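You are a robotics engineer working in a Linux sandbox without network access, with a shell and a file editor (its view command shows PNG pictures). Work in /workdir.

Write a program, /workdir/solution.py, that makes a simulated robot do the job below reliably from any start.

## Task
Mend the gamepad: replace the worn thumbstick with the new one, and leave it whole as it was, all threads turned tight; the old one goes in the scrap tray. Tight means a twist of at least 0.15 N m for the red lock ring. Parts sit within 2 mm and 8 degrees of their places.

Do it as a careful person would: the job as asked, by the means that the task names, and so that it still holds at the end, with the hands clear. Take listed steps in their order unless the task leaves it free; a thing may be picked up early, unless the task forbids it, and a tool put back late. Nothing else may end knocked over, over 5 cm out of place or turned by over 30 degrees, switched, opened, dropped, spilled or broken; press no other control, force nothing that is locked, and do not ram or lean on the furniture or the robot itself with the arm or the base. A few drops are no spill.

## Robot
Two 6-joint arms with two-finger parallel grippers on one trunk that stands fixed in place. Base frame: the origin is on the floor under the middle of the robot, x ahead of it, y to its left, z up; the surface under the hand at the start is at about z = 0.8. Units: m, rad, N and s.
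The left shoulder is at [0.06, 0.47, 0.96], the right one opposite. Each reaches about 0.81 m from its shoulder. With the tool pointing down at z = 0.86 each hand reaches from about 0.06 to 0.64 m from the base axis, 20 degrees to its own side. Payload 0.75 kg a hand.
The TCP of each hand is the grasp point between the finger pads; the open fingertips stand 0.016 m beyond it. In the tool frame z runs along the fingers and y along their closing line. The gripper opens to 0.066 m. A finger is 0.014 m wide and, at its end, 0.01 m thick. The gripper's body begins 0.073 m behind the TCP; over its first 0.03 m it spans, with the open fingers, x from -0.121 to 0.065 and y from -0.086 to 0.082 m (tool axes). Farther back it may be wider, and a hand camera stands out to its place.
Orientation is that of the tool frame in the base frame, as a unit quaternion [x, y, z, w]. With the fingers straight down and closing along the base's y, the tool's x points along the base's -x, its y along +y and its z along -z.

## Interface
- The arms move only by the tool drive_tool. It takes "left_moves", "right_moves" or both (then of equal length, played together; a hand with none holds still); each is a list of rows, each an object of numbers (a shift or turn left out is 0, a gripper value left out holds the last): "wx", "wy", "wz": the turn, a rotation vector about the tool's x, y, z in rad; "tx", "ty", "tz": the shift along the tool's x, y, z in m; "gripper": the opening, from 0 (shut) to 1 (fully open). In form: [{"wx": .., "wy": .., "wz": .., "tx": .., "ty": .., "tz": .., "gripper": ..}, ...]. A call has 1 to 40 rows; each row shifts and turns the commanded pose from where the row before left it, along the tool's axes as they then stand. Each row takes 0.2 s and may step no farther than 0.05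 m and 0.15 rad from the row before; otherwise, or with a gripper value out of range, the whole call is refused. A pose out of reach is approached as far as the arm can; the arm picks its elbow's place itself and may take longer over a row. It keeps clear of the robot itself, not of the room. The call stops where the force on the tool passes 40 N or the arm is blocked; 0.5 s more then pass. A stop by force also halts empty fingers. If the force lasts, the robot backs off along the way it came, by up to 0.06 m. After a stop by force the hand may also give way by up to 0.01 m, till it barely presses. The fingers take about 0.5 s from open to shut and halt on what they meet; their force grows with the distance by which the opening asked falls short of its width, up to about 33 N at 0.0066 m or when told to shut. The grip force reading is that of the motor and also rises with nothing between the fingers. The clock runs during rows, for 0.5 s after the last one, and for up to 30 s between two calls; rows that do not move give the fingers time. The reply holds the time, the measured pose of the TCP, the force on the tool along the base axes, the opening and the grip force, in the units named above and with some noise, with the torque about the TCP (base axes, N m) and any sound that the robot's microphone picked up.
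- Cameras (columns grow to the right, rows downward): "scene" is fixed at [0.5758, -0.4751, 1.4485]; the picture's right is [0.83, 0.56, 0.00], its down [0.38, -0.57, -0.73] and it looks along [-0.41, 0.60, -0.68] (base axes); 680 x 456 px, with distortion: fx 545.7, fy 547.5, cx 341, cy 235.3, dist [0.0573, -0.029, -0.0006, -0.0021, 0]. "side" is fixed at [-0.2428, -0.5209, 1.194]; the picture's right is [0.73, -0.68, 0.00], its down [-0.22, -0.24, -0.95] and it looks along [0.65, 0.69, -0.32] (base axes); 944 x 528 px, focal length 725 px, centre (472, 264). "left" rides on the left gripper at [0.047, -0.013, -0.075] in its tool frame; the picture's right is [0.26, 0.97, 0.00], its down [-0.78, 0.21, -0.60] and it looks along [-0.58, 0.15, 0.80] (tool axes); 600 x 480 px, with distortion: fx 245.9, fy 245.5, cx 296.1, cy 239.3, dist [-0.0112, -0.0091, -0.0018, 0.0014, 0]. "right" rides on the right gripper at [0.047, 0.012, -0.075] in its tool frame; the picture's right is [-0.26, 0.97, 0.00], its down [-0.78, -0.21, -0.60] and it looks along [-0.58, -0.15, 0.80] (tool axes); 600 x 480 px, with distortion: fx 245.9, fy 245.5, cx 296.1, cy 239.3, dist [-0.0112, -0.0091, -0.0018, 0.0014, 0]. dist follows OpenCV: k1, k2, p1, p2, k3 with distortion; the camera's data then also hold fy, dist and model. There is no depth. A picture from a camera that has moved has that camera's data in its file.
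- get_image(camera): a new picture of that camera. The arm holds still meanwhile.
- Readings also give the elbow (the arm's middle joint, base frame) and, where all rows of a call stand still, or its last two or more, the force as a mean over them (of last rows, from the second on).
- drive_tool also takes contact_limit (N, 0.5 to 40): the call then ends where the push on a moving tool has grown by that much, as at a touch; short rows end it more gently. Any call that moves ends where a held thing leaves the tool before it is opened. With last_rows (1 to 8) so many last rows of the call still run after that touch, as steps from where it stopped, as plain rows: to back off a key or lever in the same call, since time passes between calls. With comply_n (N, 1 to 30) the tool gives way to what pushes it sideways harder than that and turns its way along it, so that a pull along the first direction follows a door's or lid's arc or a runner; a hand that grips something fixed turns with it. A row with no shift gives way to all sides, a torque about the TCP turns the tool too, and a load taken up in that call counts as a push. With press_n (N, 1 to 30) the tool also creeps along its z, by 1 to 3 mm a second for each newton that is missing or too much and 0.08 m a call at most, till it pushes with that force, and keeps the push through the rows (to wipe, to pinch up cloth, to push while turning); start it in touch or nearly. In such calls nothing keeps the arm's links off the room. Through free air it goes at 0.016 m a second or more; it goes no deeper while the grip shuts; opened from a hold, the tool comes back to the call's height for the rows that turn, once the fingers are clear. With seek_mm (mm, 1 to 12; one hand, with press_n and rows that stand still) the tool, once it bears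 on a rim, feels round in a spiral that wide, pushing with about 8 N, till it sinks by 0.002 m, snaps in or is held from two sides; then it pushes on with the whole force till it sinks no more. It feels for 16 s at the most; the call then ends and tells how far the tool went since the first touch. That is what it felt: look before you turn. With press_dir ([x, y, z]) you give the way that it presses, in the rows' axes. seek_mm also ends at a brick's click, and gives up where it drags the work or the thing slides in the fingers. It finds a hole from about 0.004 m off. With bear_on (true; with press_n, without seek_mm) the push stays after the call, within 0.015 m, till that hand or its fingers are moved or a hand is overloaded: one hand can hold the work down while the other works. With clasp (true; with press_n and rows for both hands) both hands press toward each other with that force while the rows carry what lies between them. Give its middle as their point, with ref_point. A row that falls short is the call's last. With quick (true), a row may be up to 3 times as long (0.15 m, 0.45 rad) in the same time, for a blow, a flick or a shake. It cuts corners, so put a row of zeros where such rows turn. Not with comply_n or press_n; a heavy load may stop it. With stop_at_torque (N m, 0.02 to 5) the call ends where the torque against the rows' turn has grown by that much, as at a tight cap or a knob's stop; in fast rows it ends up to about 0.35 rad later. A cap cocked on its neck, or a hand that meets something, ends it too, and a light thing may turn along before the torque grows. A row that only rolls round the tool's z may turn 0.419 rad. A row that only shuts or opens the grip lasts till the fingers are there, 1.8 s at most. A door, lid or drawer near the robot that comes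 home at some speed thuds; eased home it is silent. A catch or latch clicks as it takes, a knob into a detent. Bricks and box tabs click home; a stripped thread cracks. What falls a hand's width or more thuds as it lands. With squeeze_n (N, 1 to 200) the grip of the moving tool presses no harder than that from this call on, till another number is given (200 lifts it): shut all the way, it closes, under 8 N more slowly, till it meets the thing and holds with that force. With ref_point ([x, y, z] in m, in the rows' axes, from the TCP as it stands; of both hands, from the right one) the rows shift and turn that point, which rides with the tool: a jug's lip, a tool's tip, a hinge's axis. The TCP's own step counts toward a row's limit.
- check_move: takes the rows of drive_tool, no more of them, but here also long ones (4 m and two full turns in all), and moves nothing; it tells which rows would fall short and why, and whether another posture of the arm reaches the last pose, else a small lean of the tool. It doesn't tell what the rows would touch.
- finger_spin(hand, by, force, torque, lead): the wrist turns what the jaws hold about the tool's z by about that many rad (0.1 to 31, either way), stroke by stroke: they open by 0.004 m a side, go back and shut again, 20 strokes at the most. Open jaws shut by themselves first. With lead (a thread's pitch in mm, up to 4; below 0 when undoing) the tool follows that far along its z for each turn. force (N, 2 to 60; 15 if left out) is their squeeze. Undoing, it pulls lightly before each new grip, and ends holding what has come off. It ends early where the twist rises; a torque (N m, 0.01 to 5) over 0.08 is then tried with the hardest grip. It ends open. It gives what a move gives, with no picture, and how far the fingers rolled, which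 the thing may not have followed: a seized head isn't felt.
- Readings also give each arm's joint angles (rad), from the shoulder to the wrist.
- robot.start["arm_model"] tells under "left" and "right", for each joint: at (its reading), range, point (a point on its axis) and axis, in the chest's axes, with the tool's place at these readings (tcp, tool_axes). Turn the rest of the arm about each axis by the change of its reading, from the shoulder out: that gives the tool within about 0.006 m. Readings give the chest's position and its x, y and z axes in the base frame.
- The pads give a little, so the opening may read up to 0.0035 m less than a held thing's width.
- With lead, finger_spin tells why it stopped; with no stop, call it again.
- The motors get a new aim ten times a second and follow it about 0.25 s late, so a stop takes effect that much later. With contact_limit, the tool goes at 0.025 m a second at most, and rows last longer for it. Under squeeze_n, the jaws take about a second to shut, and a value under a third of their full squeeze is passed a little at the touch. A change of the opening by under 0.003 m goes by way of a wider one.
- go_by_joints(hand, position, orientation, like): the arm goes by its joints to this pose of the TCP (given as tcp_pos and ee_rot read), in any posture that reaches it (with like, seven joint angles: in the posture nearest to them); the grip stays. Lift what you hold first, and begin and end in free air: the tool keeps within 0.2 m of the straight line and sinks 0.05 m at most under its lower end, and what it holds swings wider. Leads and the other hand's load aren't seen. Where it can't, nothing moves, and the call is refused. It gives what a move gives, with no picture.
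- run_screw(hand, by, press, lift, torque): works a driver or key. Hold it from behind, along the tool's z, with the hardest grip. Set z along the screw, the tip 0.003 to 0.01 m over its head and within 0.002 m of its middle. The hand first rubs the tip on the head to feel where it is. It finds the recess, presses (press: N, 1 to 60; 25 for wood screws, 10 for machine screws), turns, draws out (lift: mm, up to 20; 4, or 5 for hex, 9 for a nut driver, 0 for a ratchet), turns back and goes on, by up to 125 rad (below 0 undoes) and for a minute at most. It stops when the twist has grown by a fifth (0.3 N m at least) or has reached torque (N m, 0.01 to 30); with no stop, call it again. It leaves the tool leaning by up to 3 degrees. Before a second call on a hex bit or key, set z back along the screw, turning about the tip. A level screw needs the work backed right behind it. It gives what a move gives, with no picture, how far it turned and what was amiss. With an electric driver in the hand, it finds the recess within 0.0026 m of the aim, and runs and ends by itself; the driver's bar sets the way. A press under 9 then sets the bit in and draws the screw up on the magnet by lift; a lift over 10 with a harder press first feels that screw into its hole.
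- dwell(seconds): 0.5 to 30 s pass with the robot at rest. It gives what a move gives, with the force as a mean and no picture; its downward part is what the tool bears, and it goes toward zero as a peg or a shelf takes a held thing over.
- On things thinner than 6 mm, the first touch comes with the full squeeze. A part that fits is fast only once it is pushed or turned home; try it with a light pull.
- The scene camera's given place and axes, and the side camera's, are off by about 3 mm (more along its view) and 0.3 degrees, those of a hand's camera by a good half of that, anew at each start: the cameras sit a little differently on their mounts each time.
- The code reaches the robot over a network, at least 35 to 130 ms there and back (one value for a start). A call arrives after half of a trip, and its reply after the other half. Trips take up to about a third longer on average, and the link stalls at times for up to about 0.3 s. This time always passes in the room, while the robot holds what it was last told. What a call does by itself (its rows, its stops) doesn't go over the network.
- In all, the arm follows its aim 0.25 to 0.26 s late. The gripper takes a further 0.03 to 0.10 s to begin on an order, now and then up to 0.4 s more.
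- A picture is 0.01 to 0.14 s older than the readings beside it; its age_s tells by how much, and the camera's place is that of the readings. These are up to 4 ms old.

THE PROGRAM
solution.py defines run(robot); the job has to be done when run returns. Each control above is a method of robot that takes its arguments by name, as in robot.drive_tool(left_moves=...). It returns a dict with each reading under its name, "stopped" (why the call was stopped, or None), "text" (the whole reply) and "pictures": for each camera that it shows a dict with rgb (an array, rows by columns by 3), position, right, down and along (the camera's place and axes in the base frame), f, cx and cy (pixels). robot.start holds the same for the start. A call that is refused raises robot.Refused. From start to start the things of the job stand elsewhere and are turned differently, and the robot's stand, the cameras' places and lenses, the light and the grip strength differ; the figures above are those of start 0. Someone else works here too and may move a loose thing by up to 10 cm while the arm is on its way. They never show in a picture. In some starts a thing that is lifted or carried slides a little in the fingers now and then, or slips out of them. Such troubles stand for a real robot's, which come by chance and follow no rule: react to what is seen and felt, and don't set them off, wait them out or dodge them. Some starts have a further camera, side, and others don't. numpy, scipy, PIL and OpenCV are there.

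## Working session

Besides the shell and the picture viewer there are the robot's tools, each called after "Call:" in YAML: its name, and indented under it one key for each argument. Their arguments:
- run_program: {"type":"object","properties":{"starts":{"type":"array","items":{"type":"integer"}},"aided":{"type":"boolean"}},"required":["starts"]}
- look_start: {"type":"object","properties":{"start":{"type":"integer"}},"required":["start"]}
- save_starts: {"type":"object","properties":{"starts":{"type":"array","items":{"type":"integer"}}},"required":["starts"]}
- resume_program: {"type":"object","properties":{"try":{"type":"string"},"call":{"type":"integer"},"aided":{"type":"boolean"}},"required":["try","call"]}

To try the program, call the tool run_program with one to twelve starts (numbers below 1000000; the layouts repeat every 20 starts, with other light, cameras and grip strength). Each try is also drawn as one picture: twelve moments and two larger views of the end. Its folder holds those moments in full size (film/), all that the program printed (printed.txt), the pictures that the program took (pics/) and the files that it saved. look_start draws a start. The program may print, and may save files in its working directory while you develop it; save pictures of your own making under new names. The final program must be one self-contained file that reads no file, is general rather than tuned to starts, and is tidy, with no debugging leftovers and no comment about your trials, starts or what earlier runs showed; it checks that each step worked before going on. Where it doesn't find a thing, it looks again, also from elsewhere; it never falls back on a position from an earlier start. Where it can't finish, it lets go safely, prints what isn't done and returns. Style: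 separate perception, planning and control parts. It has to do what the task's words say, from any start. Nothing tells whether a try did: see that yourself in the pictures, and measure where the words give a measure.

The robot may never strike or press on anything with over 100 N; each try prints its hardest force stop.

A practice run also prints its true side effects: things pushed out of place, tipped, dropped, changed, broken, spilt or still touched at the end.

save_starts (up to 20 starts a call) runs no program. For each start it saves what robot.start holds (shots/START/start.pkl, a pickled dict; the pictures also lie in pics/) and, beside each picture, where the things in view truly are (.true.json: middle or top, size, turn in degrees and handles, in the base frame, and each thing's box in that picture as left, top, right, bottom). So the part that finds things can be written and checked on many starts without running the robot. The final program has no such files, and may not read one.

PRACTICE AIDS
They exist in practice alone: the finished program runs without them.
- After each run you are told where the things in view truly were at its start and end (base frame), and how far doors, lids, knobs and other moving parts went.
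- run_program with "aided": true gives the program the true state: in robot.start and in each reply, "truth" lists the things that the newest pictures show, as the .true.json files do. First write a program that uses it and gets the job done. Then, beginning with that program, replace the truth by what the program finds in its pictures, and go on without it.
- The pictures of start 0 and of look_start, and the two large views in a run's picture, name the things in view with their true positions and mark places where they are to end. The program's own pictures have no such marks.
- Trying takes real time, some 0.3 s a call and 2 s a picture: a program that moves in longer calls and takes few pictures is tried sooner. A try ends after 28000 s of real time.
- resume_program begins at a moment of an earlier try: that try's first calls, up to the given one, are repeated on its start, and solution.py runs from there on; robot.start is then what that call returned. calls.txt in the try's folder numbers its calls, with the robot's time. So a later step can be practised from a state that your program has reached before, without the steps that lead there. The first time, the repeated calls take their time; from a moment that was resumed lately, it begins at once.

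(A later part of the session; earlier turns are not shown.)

```bash
cd /workdir; cat src/c_perception.py
```

```text
# ======================================================================================
# Perception
# ======================================================================================

Edges = namedtuple("Edges", "points pixels normals steps weights")
Fit = namedtuple("Fit", "pose quality count")
CLEAR_FIT = 0.45          # the share of an outline that must be found for a fit to count


class View:
    """An undistorted picture and its camera's pose. Bodies are (solids, pose) pairs."""

    def __init__(self, picture, pose, gains=1.0):
        self.focal = np.array([picture["f"], picture.get("fy", picture["f"])], float)
        self.centre = np.array([picture["cx"], picture["cy"]], float)
        self.size = np.array(picture["rgb"].shape[1::-1])
        lens = np.diag(np.r_[self.focal, 1])
        lens[:2, 2] = self.centre
        maps = cv2.initUndistortRectifyMap(lens, np.array(picture.get("dist", np.zeros(5)), float), None, lens,
                                           tuple(map(int, self.size)), cv2.CV_32FC1)
        self.rgb = cv2.remap(np.ascontiguousarray(picture["rgb"]), *maps, cv2.INTER_CUBIC, borderMode=cv2.BORDER_REPLICATE)
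        source = np.dstack(maps)
        self.valid = ((source > 2) & (source < self.size - 3)).all(-1).astype(np.uint8)
        self.clear = self.valid.copy()
        self.pose, self.fingers = pose, []
        self.develop(gains)

    def develop(self, gains):
        self.gains, self.image = gains, tone(self.rgb * np.float32(gains))
        self.soft = cv2.GaussianBlur(self.image, (0, 0), 1.5)

    def balance(self):
        """Evens out exposure and colour cast, so that the table about the gamepad gets the colour WOOD."""
        points = lattice(np.arange(-110, 200, 4), np.arange(-280, 300, 4), [0]).reshape(-1, 3)
        colours = self.sample(self.rgb, self.pixels(points[self.shows(points)]))
        tones = tone(colours)
        woody = colours[(tones[:, 0] > 90) & (tones[:, 2] > 10) & (abs(tones[:, 1] - 0.4 * tones[:, 2]) < 0.8 * tones[:, 2])]
        if len(woody) > 150:
            self.develop(np.array(WOOD) / np.median(woody, 0))

    def add_fingers(self, bodies):
        """Takes note of the fingers, given in the camera's frame, that hide part of the picture."""
        self.fingers = bodies
        self.clear = self.valid & ~self.silhouette([(solids, self.pose @ pose) for solids, pose in bodies], 3)

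    def project(self, local):
        return local[..., :2] / np.maximum(local[..., 2:], 1.0) * self.focal + self.centre

    def pixels(self, points):
        return self.project(place(inv(self.pose), points))

    def rays(self, pixels):
        return np.concatenate([(pixels - self.centre) / self.focal, np.ones(pixels.shape[:-1] + (1,))], -1)

    @staticmethod
    def sample(layer, pixels):
        """A layer's values at any array of pixels; zero outside the picture."""
        flat = np.clip(pixels, -9999, 9999).astype(np.float32).reshape(-1, 2)
        rows = np.pad(flat, ((0, -len(flat) % 1024), (0, 0))).reshape(-1, 1024, 2)
        values = cv2.remap(layer, rows, None, cv2.INTER_LINEAR).reshape((-1,) + layer.shape[2:])
        return values[:len(flat)].reshape(pixels.shape[:-1] + layer.shape[2:])

    def shows(self, points):
        return self.sample(self.clear, self.pixels(points)) > 0

    def silhouette(self, bodies, margin=0):
        mask = np.zeros_like(self.valid)
        for solids, pose in bodies:
            for solid in solids:
                local = place(inv(self.pose) @ pose, solid.points)
                if (local[:, 2] > 5).sum() > 2:
                    hull = cv2.convexHull(self.project(local[local[:, 2] > 5]).round().astype(np.int32))
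                    cv2.fillConvexPoly(mask, hull, 1)
        return cv2.dilate(mask, np.ones((2 * margin + 1,) * 2, np.uint8))

    def cast(self, bodies, pixels, ground, fingers=()):
        """For each pixel the depth, the colour and the running number of the nearest solid."""
        rays = self.rays(pixels)
        depth, label = np.full(len(rays), np.inf), np.full(len(rays), -1)
        colour = np.tile(tone(ground), (len(rays), 1))
        local = [(solids, inv(self.pose) @ pose) for solids, pose in bodies] + list(fingers)
        for number, (solid, pose) in enumerate((solid, pose) for solids, pose in local for solid in solids):
            corners = self.project(place(pose, solid.points))
            near = np.flatnonzero(((pixels >= corners.min(0)) & (pixels <= corners.max(0))).all(1))
            if len(near):
                met = solid.depth(-pose[:3, 3] @ pose[:3, :3], rays[near] @ pose[:3, :3])
                front = met < depth[near]
                depth[near[front]], label[near[front]], colour[near[front]] = met[front], number, solid.colour
        return depth, colour, label


def outline(view, solids, pose, others, ground):
    """Points on the visible outlines of the solids, with the step in colour expected across each."""
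    seen_as, found = inv(view.pose) @ pose, []
    for number, solid in enumerate(solids):
        for loop, outward in solid.loops if solid.weight else ():
            local = place(seen_as, loop)
            if local[:, 2].min() < 5:
                continue
            corners = view.project(local)
            start = cv2.convexHull(corners.astype(np.float32), returnPoints=False)[:, 0]
            end = np.roll(start, -1)
            sides = corners[end] - corners[start]
            run = np.r_[0, np.cumsum(norm(sides, axis=1) + 1e-9)]
            count = int(np.clip(run[-1] / 3, 8, 1000))
            side, share = np.divmod(np.interp((np.arange(count) + 0.5) * run[-1] / count, run, np.arange(len(run))), 1)
            side = side.astype(int)
            first, last = start[side], end[side]
            share = share * local[first, 2] / (share * local[first, 2] + (1 - share) * local[last, 2])
            points = loop[first] + share[:, None] * (loop[last] - loop[first])
            normals = outward * sides[side, ::-1] * (1, -1) / np.diff(run)[side, None]
            found.append(np.c_[points, normals, np.full(count, number), np.full(count, solid.weight)])
    found = np.vstack(found) if found else np.zeros((0, 7))
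    local = place(seen_as, found[:, :3])
    pixels, normals, count = view.project(local), found[:, 3:5], len(found)
    if not count:
        return Edges(*np.zeros((5, 0, 3)))
    depth, colour, label = view.cast([(solids, pose), *others],
                                     np.vstack([pixels - 0.7 * normals, pixels + 1.5 * normals]), ground, view.fingers)
    steps = colour[count:] - colour[:count]
    keep = (label[:count] == found[:, 5]) & (depth[count:] > local[:, 2] - 3) & (norm(np.nan_to_num(steps), axis=1) > 40)
    keep &= view.sample(view.valid, pixels) > 0
    return Edges(found[keep, :3], pixels[keep], normals[keep], steps[keep], found[keep, 6])


def match(view, edges, reach):
    """Where the picture has each expected edge, within reach pixels, and how clear it is there."""
    offsets = np.arange(-reach - 1, reach + 1.01, 0.5)
    across = edges.pixels[:, None] + offsets[:, None] * edges.normals[:, None]
    along = 0.7 * edges.normals[:, None, ::-1] * (1, -1)
    contrast = norm(edges.steps, axis=1, keepdims=True)
    colours = (view.sample(view.image, across + along) + view.sample(view.image, across - along)) / 2
    profile = (colours * edges.steps[:, None]).sum(-1) / contrast ** 2
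    slope = (profile[:, 3:] + profile[:, 2:-1] - profile[:, 1:-2] - profile[:, :-3]) / 2
    before, here, after, at = slope[:, :-2], slope[:, 1:-1], slope[:, 2:], offsets[2:-3] + 0.25
    score = (np.minimum(here, 0.5) * np.exp(-0.5 * (at / reach) ** 2) + 0.01 * here) * (here >= np.maximum(before, after))
    best = np.arange(len(score)), score.argmax(1)
    bend = np.minimum(before[best] - 2 * here[best] + after[best], -1e-6)
    offset = at[best[1]] + 0.5 * np.clip(0.5 * (before[best] - after[best]) / bend, -0.5, 0.5)
    clarity = np.clip((here[best] - 0.05) / 0.1, 0, 1) * (score[best] > 0)
    return edges.pixels + offset[:, None] * edges.normals, clarity


def fit(views, solids, pose, spread, others=(), pivot=None, reach=6, ground=WOOD):
    """Moves a thing until its outlines lie on the edges in the views.

    spread holds how far it is likely to shift along and to turn about the axes of pivot. The
    result is the pose as the last view sees it; the other cameras may be off by a millimetre.
    """
    pivot = pose if pivot is None else pivot
    stiffness = 1 / np.r_[spread, np.ones(3 * len(views) - 3), np.full(3, 1e-3)] ** 2
    state = np.zeros(len(stiffness))

    def moved(number):
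        return frame(state[6 + 3 * number:9 + 3 * number]) @ pivot @ twist(state) @ inv(pivot) @ pose

    for width in (reach, (reach + 2) / 2, (reach + 6) / 4, 2, 2):
        found = [(n, view, outline(view, solids, moved(n), others, ground)) for n, view in enumerate(views)]
        found = [(n, view, edges, *match(view, edges, width)) for n, view, edges in found if len(edges.points) > 5]
        if not found:
            return Fit(pose, 0.0, 0)
        for round_ in range(5):
            hessian, pull, hits = np.diag(stiffness), -stiffness * state, []
            for n, view, edges, targets, clarity in found:
                local = place(inv(view.pose) @ moved(n), edges.points)
                miss = ((targets - view.project(local)) * edges.normals).sum(1)
                gain = edges.normals * view.focal / local[:, 2:]
                gain = np.c_[gain, -(gain * local[:, :2]).sum(1) / local[:, 2]] @ view.pose[:3, :3].T
                lever = place(frame(-state[:3]) @ twist(state) @ inv(pivot) @ pose, edges.points)
                slopes = np.zeros((len(miss), len(state)))
                slopes[:, :3], slopes[:, 6 + 3 * n:9 + 3 * n] = gain @ pivot[:3, :3], gain
                slopes[:, 3:6] = np.cross(lever, slopes[:, :3])
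                weights = clarity * edges.weights / (1 + (miss / max(0.5, 0.6 * width / (1 + round_))) ** 2)
                hessian += (slopes.T * weights) @ slopes
                pull += (slopes.T * weights) @ miss
                hits.append(clarity * (abs(miss) < 1))
            state += np.linalg.solve(hessian, pull)
    hits = np.concatenate(hits)
    return Fit(moved(len(views) - 1), hits.mean(), len(hits))


def settle_fit(views, solids, pose, spread, others=(), pivot=None, reach=8, ground=WOOD):
    """A rough fit followed by a close one."""
    rough = fit(views, solids, pose, spread, others, pivot, reach, ground)
    return fit(views, solids, rough.pose, spread, others, pivot, 3, ground)


def likeness(image, colour):
    """How much each pixel looks like a colour, from 0 to 1; strong colours may be paler or deeper."""
    wanted = tone(colour)
    strength = norm(wanted[1:])
    if strength < 20:
        return np.exp(-0.5 * (((image[..., 0] - wanted[0]) / 70) ** 2 + (norm(image[..., 1:], axis=-1) / 35) ** 2))
    along = image[..., 1:] @ wanted[1:] / strength
    aside = image[..., 1:] @ (wanted[2], -wanted[1]) / strength
    return np.clip(along / strength / 0.4 - 0.7, 0, 1) * np.exp(-0.5 * (np.arctan2(aside, along) / 0.3) ** 2)


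def spots(views, cue, grid):
    """The places in an x, y, z grid where the views agree on a patch of a cue's colour, the best first."""
    total, seen = np.zeros(grid.shape[:3]), np.zeros(grid.shape[:3])
    for view in views:
        pixels = view.pixels(grid)
        total += view.sample(np.float32(likeness(view.soft, cue.colour) * view.clear), pixels)
        seen += view.sample(view.clear, pixels)
    size = cue.radius / norm(grid[1, 0, 0] - grid[0, 0, 0])
    mean = total / (seen + 0.5)
    score = ndimage.gaussian_filter(mean, (size / 2, size / 2, 0)) - ndimage.gaussian_filter(mean, (size * 1.5, size * 1.5, 0))
    peaks = (score == ndimage.maximum_filter(score, (int(2 * size), int(2 * size), 99))) & (score > 0.03)
    return grid[peaks][np.argsort(-score[peaks])]


def resemblance(view, solids, pose, shifts, others, ground):
    """The correlation between the picture and the thing, for each shift of its pose."""
    corners = view.pixels(place(pose, np.vstack([solid.points for solid in solids])))
    low, high = corners.min(0), corners.max(0)
    pixels = (low + (high - low) * lattice(*[np.linspace(-0.1, 1.1, 16)] * 2)).reshape(-1, 2)
    depth, colour, label = view.cast([(solids, pose), *others], pixels, ground)
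    own = (label >= 0) & (label < len(solids))
    if own.sum() < 20:
        return np.zeros(len(shifts))
    apart, nearest = ndimage.distance_transform_edt(~own.reshape(16, 16), return_indices=True)
    keep = (apart.ravel() <= 2) & np.isfinite(colour[:, 0])
    points = place(view.pose, view.rays(pixels) * depth.reshape(16, 16)[tuple(nearest)].reshape(-1, 1))
    pixels = view.pixels(points[keep] + shifts[:, None])
    weight = view.sample(view.clear, pixels)[..., None].astype(np.float32)
    telling = np.sqrt(colour[keep].std(0) + 1)
    pair = [(layer - (layer * weight).sum(1, keepdims=True) / (weight.sum(1, keepdims=True) + 1e-6)) * weight * telling
            for layer in (view.sample(view.soft, pixels), colour[keep][None])]
    scale = np.sqrt((pair[0] ** 2).sum((1, 2)) * (pair[1] ** 2).sum((1, 2))) + 1e-6
    return (pair[0] * pair[1]).sum((1, 2)) / scale * np.minimum(1, weight.mean((1, 2)) / 0.7)


def search(views, thing, spot, stances, span, others=(), ground=WOOD):
    """The score and the pose of the thing's best match within span of a spot, first coarsely, then finely."""
    step, origin = min(9.0, span[0] / 2, thing.cue.radius / 2.5), frame(-thing.cue.mark)
    for finer in (1.0, 0.5, 0.5):
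        shifts = lattice(*[step * np.arange(-(reach // step), reach // step + 1) for reach in span]).reshape(-1, 3)
        found = []
        for stance in stances:
            pose = frame(spot) @ stance @ origin
            scores = np.mean([resemblance(view, thing.solids, pose, shifts, others, ground) for view in views], 0)
            scores -= place(pose, thing.points)[:, 2].min() + shifts[:, 2] < min(0, spot[2]) - 5
            found.append((scores.max(), spot + shifts[scores.argmax()], stance))
        score, spot, stance = max(found, key=lambda item: item[0])
        stances = turn(Z, np.arange(-12, 13, 4) * DEG) @ stance if len(thing.cue.stances) > 1 else [stance]
        span, step = np.minimum(span, 3.01 * finer * step), finer * step
    return score, frame(spot) @ stance @ origin


def best_views(views, point, radius, count):
    """Up to count views that show most of a ball about a point, the sharpest last."""
    around = point + radius * lattice(*[(-1, 0, 1)] * 3).reshape(-1, 3)
    return sorted((view for view in views if view.shows(around).mean() > 0.75),
                  key=lambda view: view.focal[0] / norm(view.pose[:3, 3] - point))[-count:]


def find(views, thing, centre, reach, others=(), ground=WOOD):
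    """Looks for a thing within reach of a point of the table; returns its pose, or None."""
    cue = thing.cue
    wide = reach + 3 * cue.radius
    grid = lattice(*[np.arange(c - wide, c + wide, cue.radius / 4) for c in centre[:2]], cue.levels)
    spread = (4, 4, 3, 0.15, 0.15, 0.3) if len(cue.levels) > 1 else (6, 6, 0.3, 0.002, 0.002, 0.3)
    best, least = None, 1.1
    for spot in [spot for spot in spots(views, cue, grid) if abs(spot[:2] - centre[:2]).max() < reach + cue.radius][:5]:
        showing = best_views(views, spot, cue.radius, 4)
        if showing and least < 1.25:
            score, pose = search(showing, thing, spot, cue.stances, cue.span, others, ground)
            found = settle_fit(showing, thing.solids, pose, spread, others, frame(place(pose, thing.middle)), 4 + cue.radius / 5, ground)
            trace("note", "find", thing.name, score, found.quality, found.pose)
            if score + found.quality > least:
                best, least = found.pose, score + found.quality
    return best


def refit(view, thing, spread, pivot, others, ground=WOOD):
    """Follows a thing that is still about where it was; it may have tipped about the pivot's y."""
    found = settle_fit([view], thing.solids, thing.pose, spread, others, pivot, ground=ground)
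    if found.quality < CLEAR_FIT + 0.1:
        tipped = pivot @ turn(Y, spread[4] * np.arange(-4, 5)) @ inv(pivot) @ thing.pose
        pose = search([view], thing, place(thing.pose, thing.cue.mark), frame(rotation=tipped[:, :3, :3]), (9, 9, 6), others, ground)[1]
        found = max(found, settle_fit([view], thing.solids, pose, spread, others, pivot, ground=ground), key=lambda one: one.quality)
    trace("note", "  fit", thing.name, found.quality, found.count, found.pose, untwist(inv(thing.pose) @ found.pose) * np.repeat([1, 57.3], 3))
    return found.pose if found.quality > CLEAR_FIT and found.count > 25 else None


def bare_table(views, floor):
    """Which points of the table some view shows as bare wood."""
    bare = np.zeros(floor.shape[:2], bool)
    for view in views:
        wood = np.uint8((norm(view.soft[..., 1:] - tone(WOOD)[1:], axis=-1) < 13) & (view.soft[..., 0] > 110))
        bare |= view.sample(cv2.morphologyEx(wood, cv2.MORPH_OPEN, np.ones((5, 5), np.uint8)) * view.clear, view.pixels(floor)) > 0
    return bare
```

```bash
cd /workdir; cat src/d_planning.py; cat src/e_control.py
```

```text
# ======================================================================================
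# Planning
# ======================================================================================

JOINTS = [0, 1, 3, 4, 5, 6]       # the readings of the joints that move
FULL_OPENING = 66.3
DOWN = turn(Y, np.pi)             # the tool with its fingers straight down
FINGERTIP = np.array([3.5, 0.0, 16.0])
SPARE = 13.0                      # how much wider than a thing the fingers are opened
LINK_MASSES = np.array([0, 0.5, 1.0, 0.3, 0.5, 0.6, 0.3])   # rough shares, at the joints and the tool


def skin(boxes, spacing):
    """Points all over the faces of boxes given as (x0, x1, y0, y1, z0, z1)."""
    points = []
    for limits in np.reshape(boxes, (-1, 3, 2)):
        grid = lattice(*[np.linspace(low, high, int((high - low) / spacing) + 2) for low, high in limits])
        points.append(grid[((grid == limits[:, 0]) | (grid == limits[:, 1])).any(-1)])
    return np.vstack(points)


PALM = skin([(-36, 36, -76, 76, -102, -72), (-112, -30, -25, 25, -138, -85),
             (30, 65, -28, 28, -95, -68), (-35, 35, -35, 35, -215, -100)], 18)
FINGER = np.vstack([skin([(-2, 9, 0, 4, 11, 16), (-5, 11, 0, 7, 3, 11), (-8, 13, 0, 11, -6, 3)], 5),
                    skin([(-12, 16, 0, 16, -16, -6), (-18, 19, 0, 22, -28, -16), (-27, 33, 0, 25, -72, -28)], 12)])


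def hand_points(opening):
    finger = FINGER + (0, opening / 2, 0)
    return np.vstack([PALM, finger, finger * (1, -1, 1)])


class Linkage:
    """An arm's ideal chain, as the motors read it, and a calibration of where it truly is."""

    # Likely sizes of the errors: the base's pose, the joints' zeros, their sag, the tool's place.
    ERRORS = np.r_[8, 8, 4, 0.002, 0.002, 0.01, [0.03] * 3, [0.06] * 3, 1e-6, 2e-5, 3e-5, 1e-4, 1e-4, 1e-6, 2, 2, 2]

    def __init__(self, start, side):
        model = start["arm_model"][side]
        at, point = np.array(model["at"])[JOINTS], 1e3 * np.array(model["point"])[JOINTS]
        self.root = from_axes(start["chest position"], start["chest axes"]) @ frame(point[1])
        self.limits = np.array(model["range"])[JOINTS]
        self.sense = np.sign(model["axis"][0][2])
        self.upper = (point[2] - point[1]) @ (turn(Z, self.sense * at[0]) @ turn(Y, at[1]))[:3, :3]
        self.fore, self.hand = norm(point[4] - point[2]), norm(1e3 * np.array(model["tcp"]) - point[4])
        self.base, self.errors = np.eye(4), np.zeros(len(self.ERRORS))

    def links(self, q):
        """The frames of the six joints and of the tool, in the robot's base frame."""
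        steps = (turn(Z, self.sense * q[..., 0]), turn(Y, q[..., 1]), frame(self.upper) @ turn(Y, q[..., 2]),
                 frame(self.fore * UP) @ turn(Z, self.sense * q[..., 3]), turn(Y, q[..., 4]),
                 turn(Z, self.sense * q[..., 5]), frame(self.hand * UP))
        frames = [self.root]
        for step in steps:
            frames.append(frames[-1] @ step)
        return np.stack(frames[1:], -3)

    def axes(self, links):
        return np.stack([links[..., j, :3, Y] if j in (1, 2, 4) else self.sense * links[..., j, :3, Z] for j in range(6)], -2)

    def jacobian(self, q):
        links = self.links(q)
        axes = self.axes(links)
        return np.vstack([np.cross(axes, links[6, :3, 3] - links[:6, :3, 3]).T, axes.T])

    def read_pose(self, q):
        return self.links(q)[..., 6, :, :]

    def read_joints(self, pose, q, trust=1.0):
        """Coarsely read joint angles, sharpened with the pose that was read beside them."""
        own, weights = self.read_pose(q), np.repeat([1e-2, 1.0], 3)
        miss = np.r_[pose[:3, 3] - own[:3, 3], untwist(pose @ inv(own))[3:]] * weights
        slopes = self.jacobian(q) * weights[:, None]
        return q + np.linalg.solve(slopes.T @ slopes + trust * np.eye(6), slopes.T @ miss)

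    def slack(self, q):
        """How far the true joints lie from their readings: a fixed part and sag under the weight."""
        links = self.links(q)
        levers = links[..., None, :, :3, 3] - links[..., :6, None, :3, 3]
        moments = (levers * np.triu(np.tile(LINK_MASSES, (6, 1)))[..., None]).sum(-2)
        return self.errors[6:12] + self.errors[12:18] * (self.axes(links) * np.cross(UP, moments)).sum(-1)

    def true_links(self, q):
        links = twist(self.errors) @ self.base @ self.links(q + self.slack(q))
        links[..., 6, :, :] = links[..., 6, :, :] @ frame(self.errors[18:])
        return links

    def pose(self, q):
        """Where the tool truly is in the world."""
        return self.true_links(q)[..., 6, :, :]

    def solve(self, pose):
        """The readings at which the tool has a world pose, with the elbow up and the wrist unflipped."""
        local = inv(twist(self.errors) @ self.base @ self.root) @ pose @ frame(-self.errors[18:])
        wrist = place(local, -self.hand * UP)
        upper, crook = norm(self.upper), np.arctan2(self.upper[0], self.upper[2])
        bend = np.arccos(np.clip(((wrist ** 2).sum(-1) - upper ** 2 - self.fore ** 2) / (2 * upper * self.fore), -1, 1))
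        swing = np.arctan2(wrist[..., 1], wrist[..., 0])
        pitch = np.arctan2(norm(wrist[..., :2], axis=-1), wrist[..., 2]) - crook \
            - np.arctan2(self.fore * np.sin(bend), upper + self.fore * np.cos(bend))
        rest = turn(Y, -pitch - bend - crook) @ turn(Z, -swing) @ local
        q = np.stack([self.sense * swing, pitch, bend + crook, self.sense * np.arctan2(rest[..., 1, 2], rest[..., 0, 2]),
                      slant(rest), self.sense * np.arctan2(rest[..., 2, 1], -rest[..., 2, 0])], -1)
        return q - self.slack(q - self.slack(q - self.errors[6:12]))

    def strain(self, pose):
        """How awkward the arm's posture is at a pose; infinite where it is out of reach."""
        q = self.solve(pose)
        margin = np.minimum(q - self.limits[:, 0], self.limits[:, 1] - q).min(-1)
        bend = q[..., 2] + self.errors[8] - np.arctan2(self.upper[0], self.upper[2])
        cost = 2 * np.maximum(0, 0.6 - bend) + np.maximum(0, 0.5 - q[..., 4]) + np.maximum(0, 0.4 - margin) \
            + 0.2 * np.maximum(0, abs(q[..., 3]) - 1.2)
        return np.where((margin > 0.12) & (bend > 0.25) & (q[..., 4] > 0.25), cost, np.inf)

    def surface(self, q, points):
        """World points on the hand, given in the tool frame, and along the underside of the forearm."""
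        links = self.true_links(q)
        share = np.linspace(0, 1, 12)[:, None]
        forearm = links[..., 2, None, :3, 3] * (1 - share) + links[..., 4, None, :3, 3] * share - 40 * UP
        return np.concatenate([place(links[..., 6, :, :], points), forearm], -2)

    def calibrate(self, sightings):
        """Fits the errors to pairs of readings and tool poses seen against the gamepad."""
        q, seen = (np.array(column) for column in zip(*sightings))
        corners = box((-45, 45), (-75, 75), (15, 45))

        def misses(scaled):
            self.errors = scaled * self.ERRORS
            return np.r_[(place(self.pose(q) @ inv(seen), corners) - corners).ravel() / 0.8, scaled]

        return 0.8 * abs(misses(least_squares(misses, self.errors / self.ERRORS).x)[:-len(self.ERRORS)]).max()


def tool_poses(point, leans=(0, 12, 24, 36, 48, 60, 70)):
    """Tool poses at a point, leaning every way and turned every way about the fingers."""
    lean, way, spin = np.array([(lean * DEG, way, spin) for lean in leans
                                for way in circle(12 if lean else 1) for spin in circle(12)]).T
    return frame(point) @ turn(Z, way) @ turn(Y, lean) @ turn(Z, spin - way) @ DOWN


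def lean_of(pose):
    return np.pi - slant(pose)


Grips = namedtuple("Grips", "poses costs width")     # tool poses in a thing's own frame


def upright_grips(spins, width, tip_height):
    return Grips(frame(tip_height * UP) @ turn(Z, np.array(spins)) @ DOWN @ frame(-FINGERTIP), np.zeros(len(spins)), width)


def stick_grips(by_cap):
    """Grips on two faces of a stick's body or on its cap, leaning about the closing line."""
    lean, spin = lattice(np.array([0, 15, -15, 30, -30, 45, -45, 55, -55]) * DEG, circle(4)).reshape(-1, 2).T
    level, beyond = (np.full(len(lean), 36.0), 8.0) if by_cap else (17 + 5 * abs(np.sin(lean)), 0.0)
    poses = frame(level[:, None] * UP) @ turn(Z, spin) @ turn(Y, lean) @ DOWN @ frame(beyond * UP - FINGERTIP)
    return Grips(poses, 0.5 * abs(lean), 19.5)


def tray_places(stick):
    """Poses of a stick just over the middle of the tray's floor, and their costs."""
    stances = tool_poses((0, 0, 0), (0, 20, 40, 55)) @ DOWN @ frame(-stick.middle)
    lowest = place(stances, stick.points)[..., 2].min(-1)
    return frame((TRAY_FLOOR + 5 - lowest)[:, None] * UP) @ stances, 0.5 * slant(stances)


class Room:
    """What stands on the table, as heights over a grid, and the distance to it from any point."""

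    STEP = 3.0
    LOW, HIGH = np.array([-270.0, -450.0, 0.0]), np.array([330.0, 420.0, 180.0])
    TALL, SHORT = 126.0, 42.0         # heights assumed for things whose shape is not known

    def __init__(self):
        self.axes = [np.arange(low, high, self.STEP) for low, high in zip(self.LOW, self.HIGH)]
        self.floor = lattice(*self.axes[:2], [0.0])[:, :, 0]
        self.unknown = np.full(self.floor.shape[:2], self.TALL)
        self.bare = np.zeros(self.unknown.shape, bool)
        self.furnish([])

    def cells(self, points):
        index = np.round((points - self.LOW) / self.STEP).astype(int)
        return tuple(np.clip(index[..., i], 0, len(axis) - 1) for i, axis in enumerate(self.axes))

    def heights(self, bodies):
        """The top of the bodies over each cell, found by looking down from far above."""
        tops, far = np.zeros(self.unknown.shape), 1e6
        for solids, pose in bodies:
            for solid in solids:
                rows, columns = self.cells(place(pose, solid.points))[:2]
                patch = np.s_[rows.min():rows.max() + 1, columns.min():columns.max() + 1]
                rays = (self.floor[patch].reshape(-1, 3) / far - UP) @ pose[:3, :3]
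                depth = solid.depth(place(inv(pose), far * UP), rays).reshape(tops[patch].shape)
                tops[patch] = np.maximum(tops[patch], far - depth)
        return tops

    def chart(self, bare, bodies, height):
        """Notes the bare table; whatever else is on it, besides the bodies, is given a height."""
        table = cv2.fillConvexPoly(np.zeros(bare.shape, np.uint8), cv2.convexHull(cv2.findNonZero(np.uint8(bare))), 1)
        known = ndimage.binary_dilation(self.heights(bodies) > 0, iterations=4)
        clutter = ndimage.binary_opening(ndimage.binary_erosion(table, iterations=5) & ~bare & ~known, np.ones((3, 3)))
        self.unknown = height * clutter
        self.bare = ndimage.binary_erosion(table, iterations=9) & ~clutter

    def furnish(self, bodies):
        self.tops = np.maximum(self.unknown, self.heights(bodies))
        self.field = self.STEP * ndimage.distance_transform_edt(self.axes[2] + self.STEP / 2 > self.tops[..., None])

    def distance(self, points):
        """The distance of points from the things on the table; the table itself is not counted."""
        return self.field[self.cells(points)] - self.STEP / 2 + np.maximum(0, points[..., 2] - self.HIGH[2])

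    def free_places(self, thing):
        """Poses in which a thing can rest on bare table, and costs that favour room near the gamepad."""
        space = self.STEP * ndimage.distance_transform_edt(self.bare & (self.tops == 0))
        poses = (frame(self.floor[::4, ::4][space[::4, ::4] > 20])[:, None] @ turn(Z, circle(8))).reshape(-1, 4, 4)
        gaps = space[self.cells(place(poses, np.vstack([thing.points[::5], thing.points[::9] / 2])))[:2]].min(-1)
        costs = norm(poses[:, :2, 3] - WELL, axis=1) / 150 + np.maximum(0, 30 - gaps) / 15
        return poses[gaps > 10], costs[gaps > 10]
# ======================================================================================
# Control
# ======================================================================================

JOINT_STIFFNESS = 1e3 * np.array([43, 265, 227, 10.4, 37, 10.4])    # N mm / rad
LEADS = 1e-3 * np.array([[-2.5, -21, -6, -2, -6, -4], [3.5, 6, 11, 3, 2, 1]])   # of the aim over a joint moving either way
FINE_JOINTS = np.array([1, 1, 0.1, 0.3, 1, 0])       # their shares in small moves; the elbow is too jerky
ROLL = np.eye(6)[5]
SQUEEZE = 30.0
BLADES = {side: finger_solids(side) for side in (1, -1)}


def as_rows(poses):
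    """Rows for drive_tool that lead through the poses, each short enough to be accepted."""
    rows = []
    for here, there in zip(poses, poses[1:]):
        step = untwist(inv(here) @ there)
        count = int(max(norm(step[:3]) / 48, norm(step[3:]) / 0.147)) + 1
        for k in range(count):
            part = untwist(inv(twist(step * k / count)) @ twist(step * (k + 1) / count))
            rows.append(dict(zip(("tx", "ty", "tz", "wx", "wy", "wz"), map(float, part * np.repeat([1e-3, 1], 3)))))
    return rows


def camera_pose(picture):
    return from_axes(picture["position"], [picture["right"], picture["down"], picture["along"]])


class Stopped(Trouble):
    """The robot ended a move early."""


class Arm:
    """Moves one arm in the world frame, making up for its soft and sticky joints."""

    def __init__(self, rig, side):
        start = rig.robot.start
        self.rig, self.side, self.linkage = rig, side, Linkage(start, side)
        self.read(start)
        self.command, self.leads = self.q, LEADS.copy()
        self.thing, self.held = None, np.eye(4)             # what the hand carries, and its pose in the hand
        self.gains = 1.0
        self.given_mount = inv(self.linkage.read_pose(self.q)) @ camera_pose(start["pictures"][side])
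        self.mount = self.fit_mount(start["pictures"][side])

    # ---- readings and pictures

    def read(self, reply):
        pose = frame(1e3 * np.array(reply[self.side + "_tcp_pos"]), Rotation.from_quat(reply[self.side + "_ee_rot"]).as_matrix())
        self.q = self.linkage.read_joints(pose, np.array(reply[self.side + "_joint angles"])[JOINTS])
        self.opening = 1e3 * reply[self.side + "_opening"]

    @property
    def pose(self):
        return self.linkage.pose(self.q)

    def fingers(self):
        return [(solids, frame((0, side * self.opening / 2, 0))) for side, solids in BLADES.items()]

    def fit_mount(self, picture):
        """The camera's true place on the hand, found from the outlines of the fingers."""
        blades = [solid.shifted(pose[:3, 3]) for solids, pose in self.fingers() for solid in solids]
        found = fit([View(picture, self.given_mount)], blades, np.eye(4), (2, 2, 2, 0.003, 0.003, 0.003),
                    pivot=self.given_mount, reach=12)
        return inv(found.pose) @ self.given_mount

    def photograph(self):
        picture = self.rig.robot.get_image(camera=self.side)["pictures"][self.side]
        self.q = self.linkage.read_joints(camera_pose(picture) @ inv(self.given_mount), self.q, 0.01)
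        view = View(picture, self.pose @ self.mount, self.gains)
        view.add_fingers([(solids, inv(self.mount) @ pose) for solids, pose in self.fingers()])
        trace("view", view, self)
        return view

    # ---- motion

    def play(self, rows, **options):
        """Plays rows; returns why they were stopped, if they were."""
        stopped = self.rig.drive(self, rows, **options)
        if stopped and "commanded pose is now" in stopped:
            self.command = self.q
        return stopped

    def follow(self, path, force=None, **options):
        """Leads the joints along a path, running ahead of them by what their friction takes.

        In free air the aim comes to rest at the end. With a force (N, upward) it keeps pushing.
        """
        path = np.array(path)
        if force:
            path += np.linspace(0, 1, len(path) + 1)[1:, None] ** 2 * force * self.linkage.jacobian(path[-1])[2] / JOINT_STIFFNESS
        middle, half = self.leads.mean(0), np.ptp(self.leads, axis=0) / 2
        commands, way = [self.command], np.zeros(6)
        for q, step in zip(path, np.diff(path, axis=0, prepend=[self.q])):
            way = np.clip(way + step / 2e-3, -1, 1)
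            commands.append(q + middle + half * way)
        if force is None:
            commands += [commands[-1], path[-1] + middle]
        self.command = commands[-1]
        self.goal = path[-1]
        rows = as_rows(self.linkage.read_pose(np.array(commands)))
        for first in range(0, len(rows), 40):
            stopped = self.play(rows[first:first + 40], **options)
            trace("move", self, force, stopped)
            if stopped:
                raise Stopped(stopped)
        if force is None:
            self.leads += 0.4 * np.clip(path[-1] - self.q, -4e-3, 4e-3) * np.array([way < -0.6, way > 0.6])
            self.leads = np.clip(np.sort(self.leads, 0), LEADS - 0.015, LEADS + 0.015)

    def line(self, pose, force=None, pace=12.0):
        """Moves straight to a pose, by pace mm a row."""
        here = self.pose
        step = untwist(inv(here) @ pose)
        count = int(max(norm(step[:3]) / pace, norm(step[3:]) / 0.12)) + 1
        path = self.linkage.solve(np.array([here @ twist(step * (k + 1) / count) for k in range(count)]))
        self.follow(np.unwrap(np.vstack([self.q, path]), axis=0)[1:], force)

    def miss(self, pose):
        """The way from the fingertips to where a pose puts them."""
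        return place(pose, FINGERTIP) - place(self.pose, FINGERTIP)

    def nudge(self, shift, force=None):
        """Shifts the fingertips by a few millimetres, at the cost of a slight tilt."""
        links = self.linkage.true_links(self.q)
        slopes = np.cross(self.linkage.axes(links), place(links[6], FINGERTIP) - links[:6, :3, 3])
        shares = slopes * FINE_JOINTS[:, None]
        self.follow([self.q + shares @ np.linalg.solve(slopes.T @ shares + 500 * np.eye(3), shift)], force)

    def settle(self, pose, within=0.6, pace=12.0):
        """Moves straight to a pose in free air and corrects until the tool is there; height counts less."""
        for _ in range(7):
            miss = self.miss(pose)
            miss[2] *= abs(miss[2]) > within + 0.6
            if norm(miss) > 4.5 or norm(untwist(inv(pose) @ self.pose)[3:]) > 0.03:
                self.line(pose, pace=pace)
            elif norm(miss) > within:
                self.nudge(miss)
            else:
                break

    def steer(self, pose):
        """Feels its way straight up or down to a pose in short steps; tells whether it got there."""
        way, stalls = np.sign(self.miss(pose)[2]), 0
        while way * self.miss(pose)[2] > 0.8 and stalls < 4:
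            miss = self.miss(pose)
            self.nudge(np.clip(miss, -2.5, 2.5), force=way * stalls)
            stalls = stalls + 1 if way * (miss[2] - self.miss(pose)[2]) < 0.6 else 0
        self.follow([self.q], force=0)
        return stalls < 4

    def press(self, pose, force):
        """Comes down on something at a pose and raises the push step by step; ends early at a sound."""
        self.settle(raised(pose, 5))
        self.rig.heard = ""
        self.steer(raised(pose, -1))
        for push in np.r_[np.arange(4, force, 4), force, force]:
            if not self.rig.heard:
                self.line(raised(pose, -self.miss(pose)[2]), force=-push)

    def roll(self, angle, force=None, **options):
        """Turns the wrist alone; a positive angle is clockwise, seen from the wrist."""
        share = np.linspace(0, 1, int(abs(angle) / 0.14) + 2)[1:, None]
        self.follow(self.q + share * angle * self.linkage.sense * ROLL, force, **options)

    def wring(self, wanted):
        """Turns on in small steps until the wrist lags by what a twist (N m) takes; returns the twist."""
        aim, sense = self.q, self.linkage.sense * ROLL
        for _ in range(12):
            aim = aim + 0.04 * sense
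            self.follow([self.q + ((aim - self.q) @ sense) * sense], force=0)
            felt = (aim - self.q) @ sense * JOINT_STIFFNESS[5] / 1e3
            trace("note", "twist", felt)
            if felt > wanted:
                break
        self.follow([self.q])
        return felt

    def set_opening(self, width):
        if width == 0 or abs(width - self.opening) > 1.5:
            self.play([{"gripper": float(np.clip(width / FULL_OPENING, 0, 1))}, {"tz": 0.0}], squeeze_n=SQUEEZE)
            trace("move", self, 0, "")

    def grip(self, width):
        self.set_opening(0)
        if abs(self.opening - width + 1) > 4:
            raise Trouble(f"the fingers shut to {self.opening:.0f} mm instead of {width:.0f}")

    def release(self, room=SPARE):
        self.thing = None
        self.set_opening(self.opening + room)

    # ---- clearance and travel

    def gaps(self, q, opening, load=np.zeros((0, 3))):
        """How near postures come to anything on the table or to the other arm, and to the table itself.

        The farther a point of the hand is from the fingertips, the more room it is allowed.
        """
        hand = hand_points(opening)
        points = self.linkage.surface(q, np.vstack([load, hand]))
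        allowance = np.full(points.shape[-2], 10.0)
        allowance[:len(load) + len(hand)] = np.r_[np.zeros(len(load)), np.clip((FINGERTIP[2] - hand[:, 2]) / 6, 0, 10)]
        other = self.rig.other(self)
        apart = cKDTree(other.linkage.surface(other.q, hand_points(other.opening))).query(points, distance_upper_bound=45)[0]
        return (np.minimum(self.rig.room.distance(points), apart - 4) - allowance).min(-1), (points[..., 2] - allowance).min(-1)

    def clearance(self, q):
        """The room left on a way with the load; the table counts as if low things stood all over it."""
        load = place(self.held, self.thing.points) if self.thing else np.zeros((0, 3))
        gap, height = self.gaps(q, self.opening, load)
        return min(gap.min(), height.min() - 30)

    def cheapest(self, options, costs, opening, least=0.0):
        """The cost and the number of the best option, each a row of poses that must be reachable and clear."""
        q = self.linkage.solve(options)
        strain = np.maximum(self.linkage.strain(options), self.linkage.strain(raised(options, 45)))
        costs = costs + (strain + 0.6 * lean_of(options) ** 2).sum(1) \
            + 0.05 * abs(np.diff(q, axis=1, prepend=np.tile(self.q, (len(q), 1, 1)))).max(-1).sum(1)
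        order, best = np.argsort(costs), (np.inf, None)
        for chunk in np.array_split(order, len(order) // 50 + 1):
            if not len(chunk) or costs[chunk[0]] >= best[0]:
                break
            gap, height = self.gaps(q[chunk], opening)
            totals = costs[chunk] + np.where((gap > least) & (height > 0), np.maximum(0, least + 10 - gap) / 8, np.inf).sum(1)
            best = min(best, (totals.min(), chunk[totals.argmin()]), key=lambda item: item[0])
        return best

    def choose(self, poses, costs, opening, least=0.0):
        number = self.cheapest(poses[:, None], costs, opening, least)[1]
        if number is None:
            raise Trouble(f"the {self.side} arm has no clear way to the place")
        return number

    def above(self, pose, least=30):
        """The lowest pose straight over a given one from which the arm can travel."""
        for height in np.arange(least, least + 61, 6.0):
            if self.clearance(self.linkage.solve(raised(pose, height))) > 14:
                break
        return raised(pose, height)

    def rise(self):
        self.line(self.above(self.pose, 0))

    def travel(self, pose):
        """Goes to a pose through free air by the joints, in an arc as high as it needs to be."""
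        goal, routes = self.linkage.solve(pose), []
        count = int(max(abs(goal - self.q).max() / 0.125, norm(pose[:3, 3] - self.pose[:3, 3]) / (20 if self.thing else 35))) + 2
        share = np.linspace(0, 1, count + 1)[1:, None]
        wanted = min(20, self.clearance(self.q), self.clearance(goal)) - 3
        for arc in (0, 0.03, 0.06, 0.1, 0.2, 0.35, 0.5):
            even = share if arc == 0 else (1 - np.cos(np.pi * share)) / 2
            path = self.q + even * (goal - self.q) - arc * np.sin(np.pi * share) * np.eye(6)[1]
            routes.append((self.clearance(path), path))
            if routes[-1][0] >= wanted:
                break
        self.follow(max(routes, key=lambda route: route[0])[1])

    def park(self):
        pose = self.linkage.base @ frame(self.linkage.root[:3, 3] * (1, 0.85, 1) + (180, 0, 90)) @ DOWN
        if norm(pose[:3, 3] - self.pose[:3, 3]) > 60:
            self.travel(pose)


class Rig:
    """Both arms, the room they work in, and what the microphone has picked up."""

    def __init__(self, robot):
        self.robot, self.room, self.heard = robot, Room(), ""
        self.left, self.right = self.arms = Arm(self, "left"), Arm(self, "right")

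    def other(self, arm):
        return self.right if arm is self.left else self.left

    def drive(self, arm, rows, **options):
        """Plays rows with one arm; returns why they were stopped, if they were."""
        reply = self.robot.drive_tool(**{arm.side + "_moves": rows}, **options)
        for each in self.arms:
            each.read(reply)
        self.heard += str(reply.get("heard") or "")
        return reply["stopped"]
```

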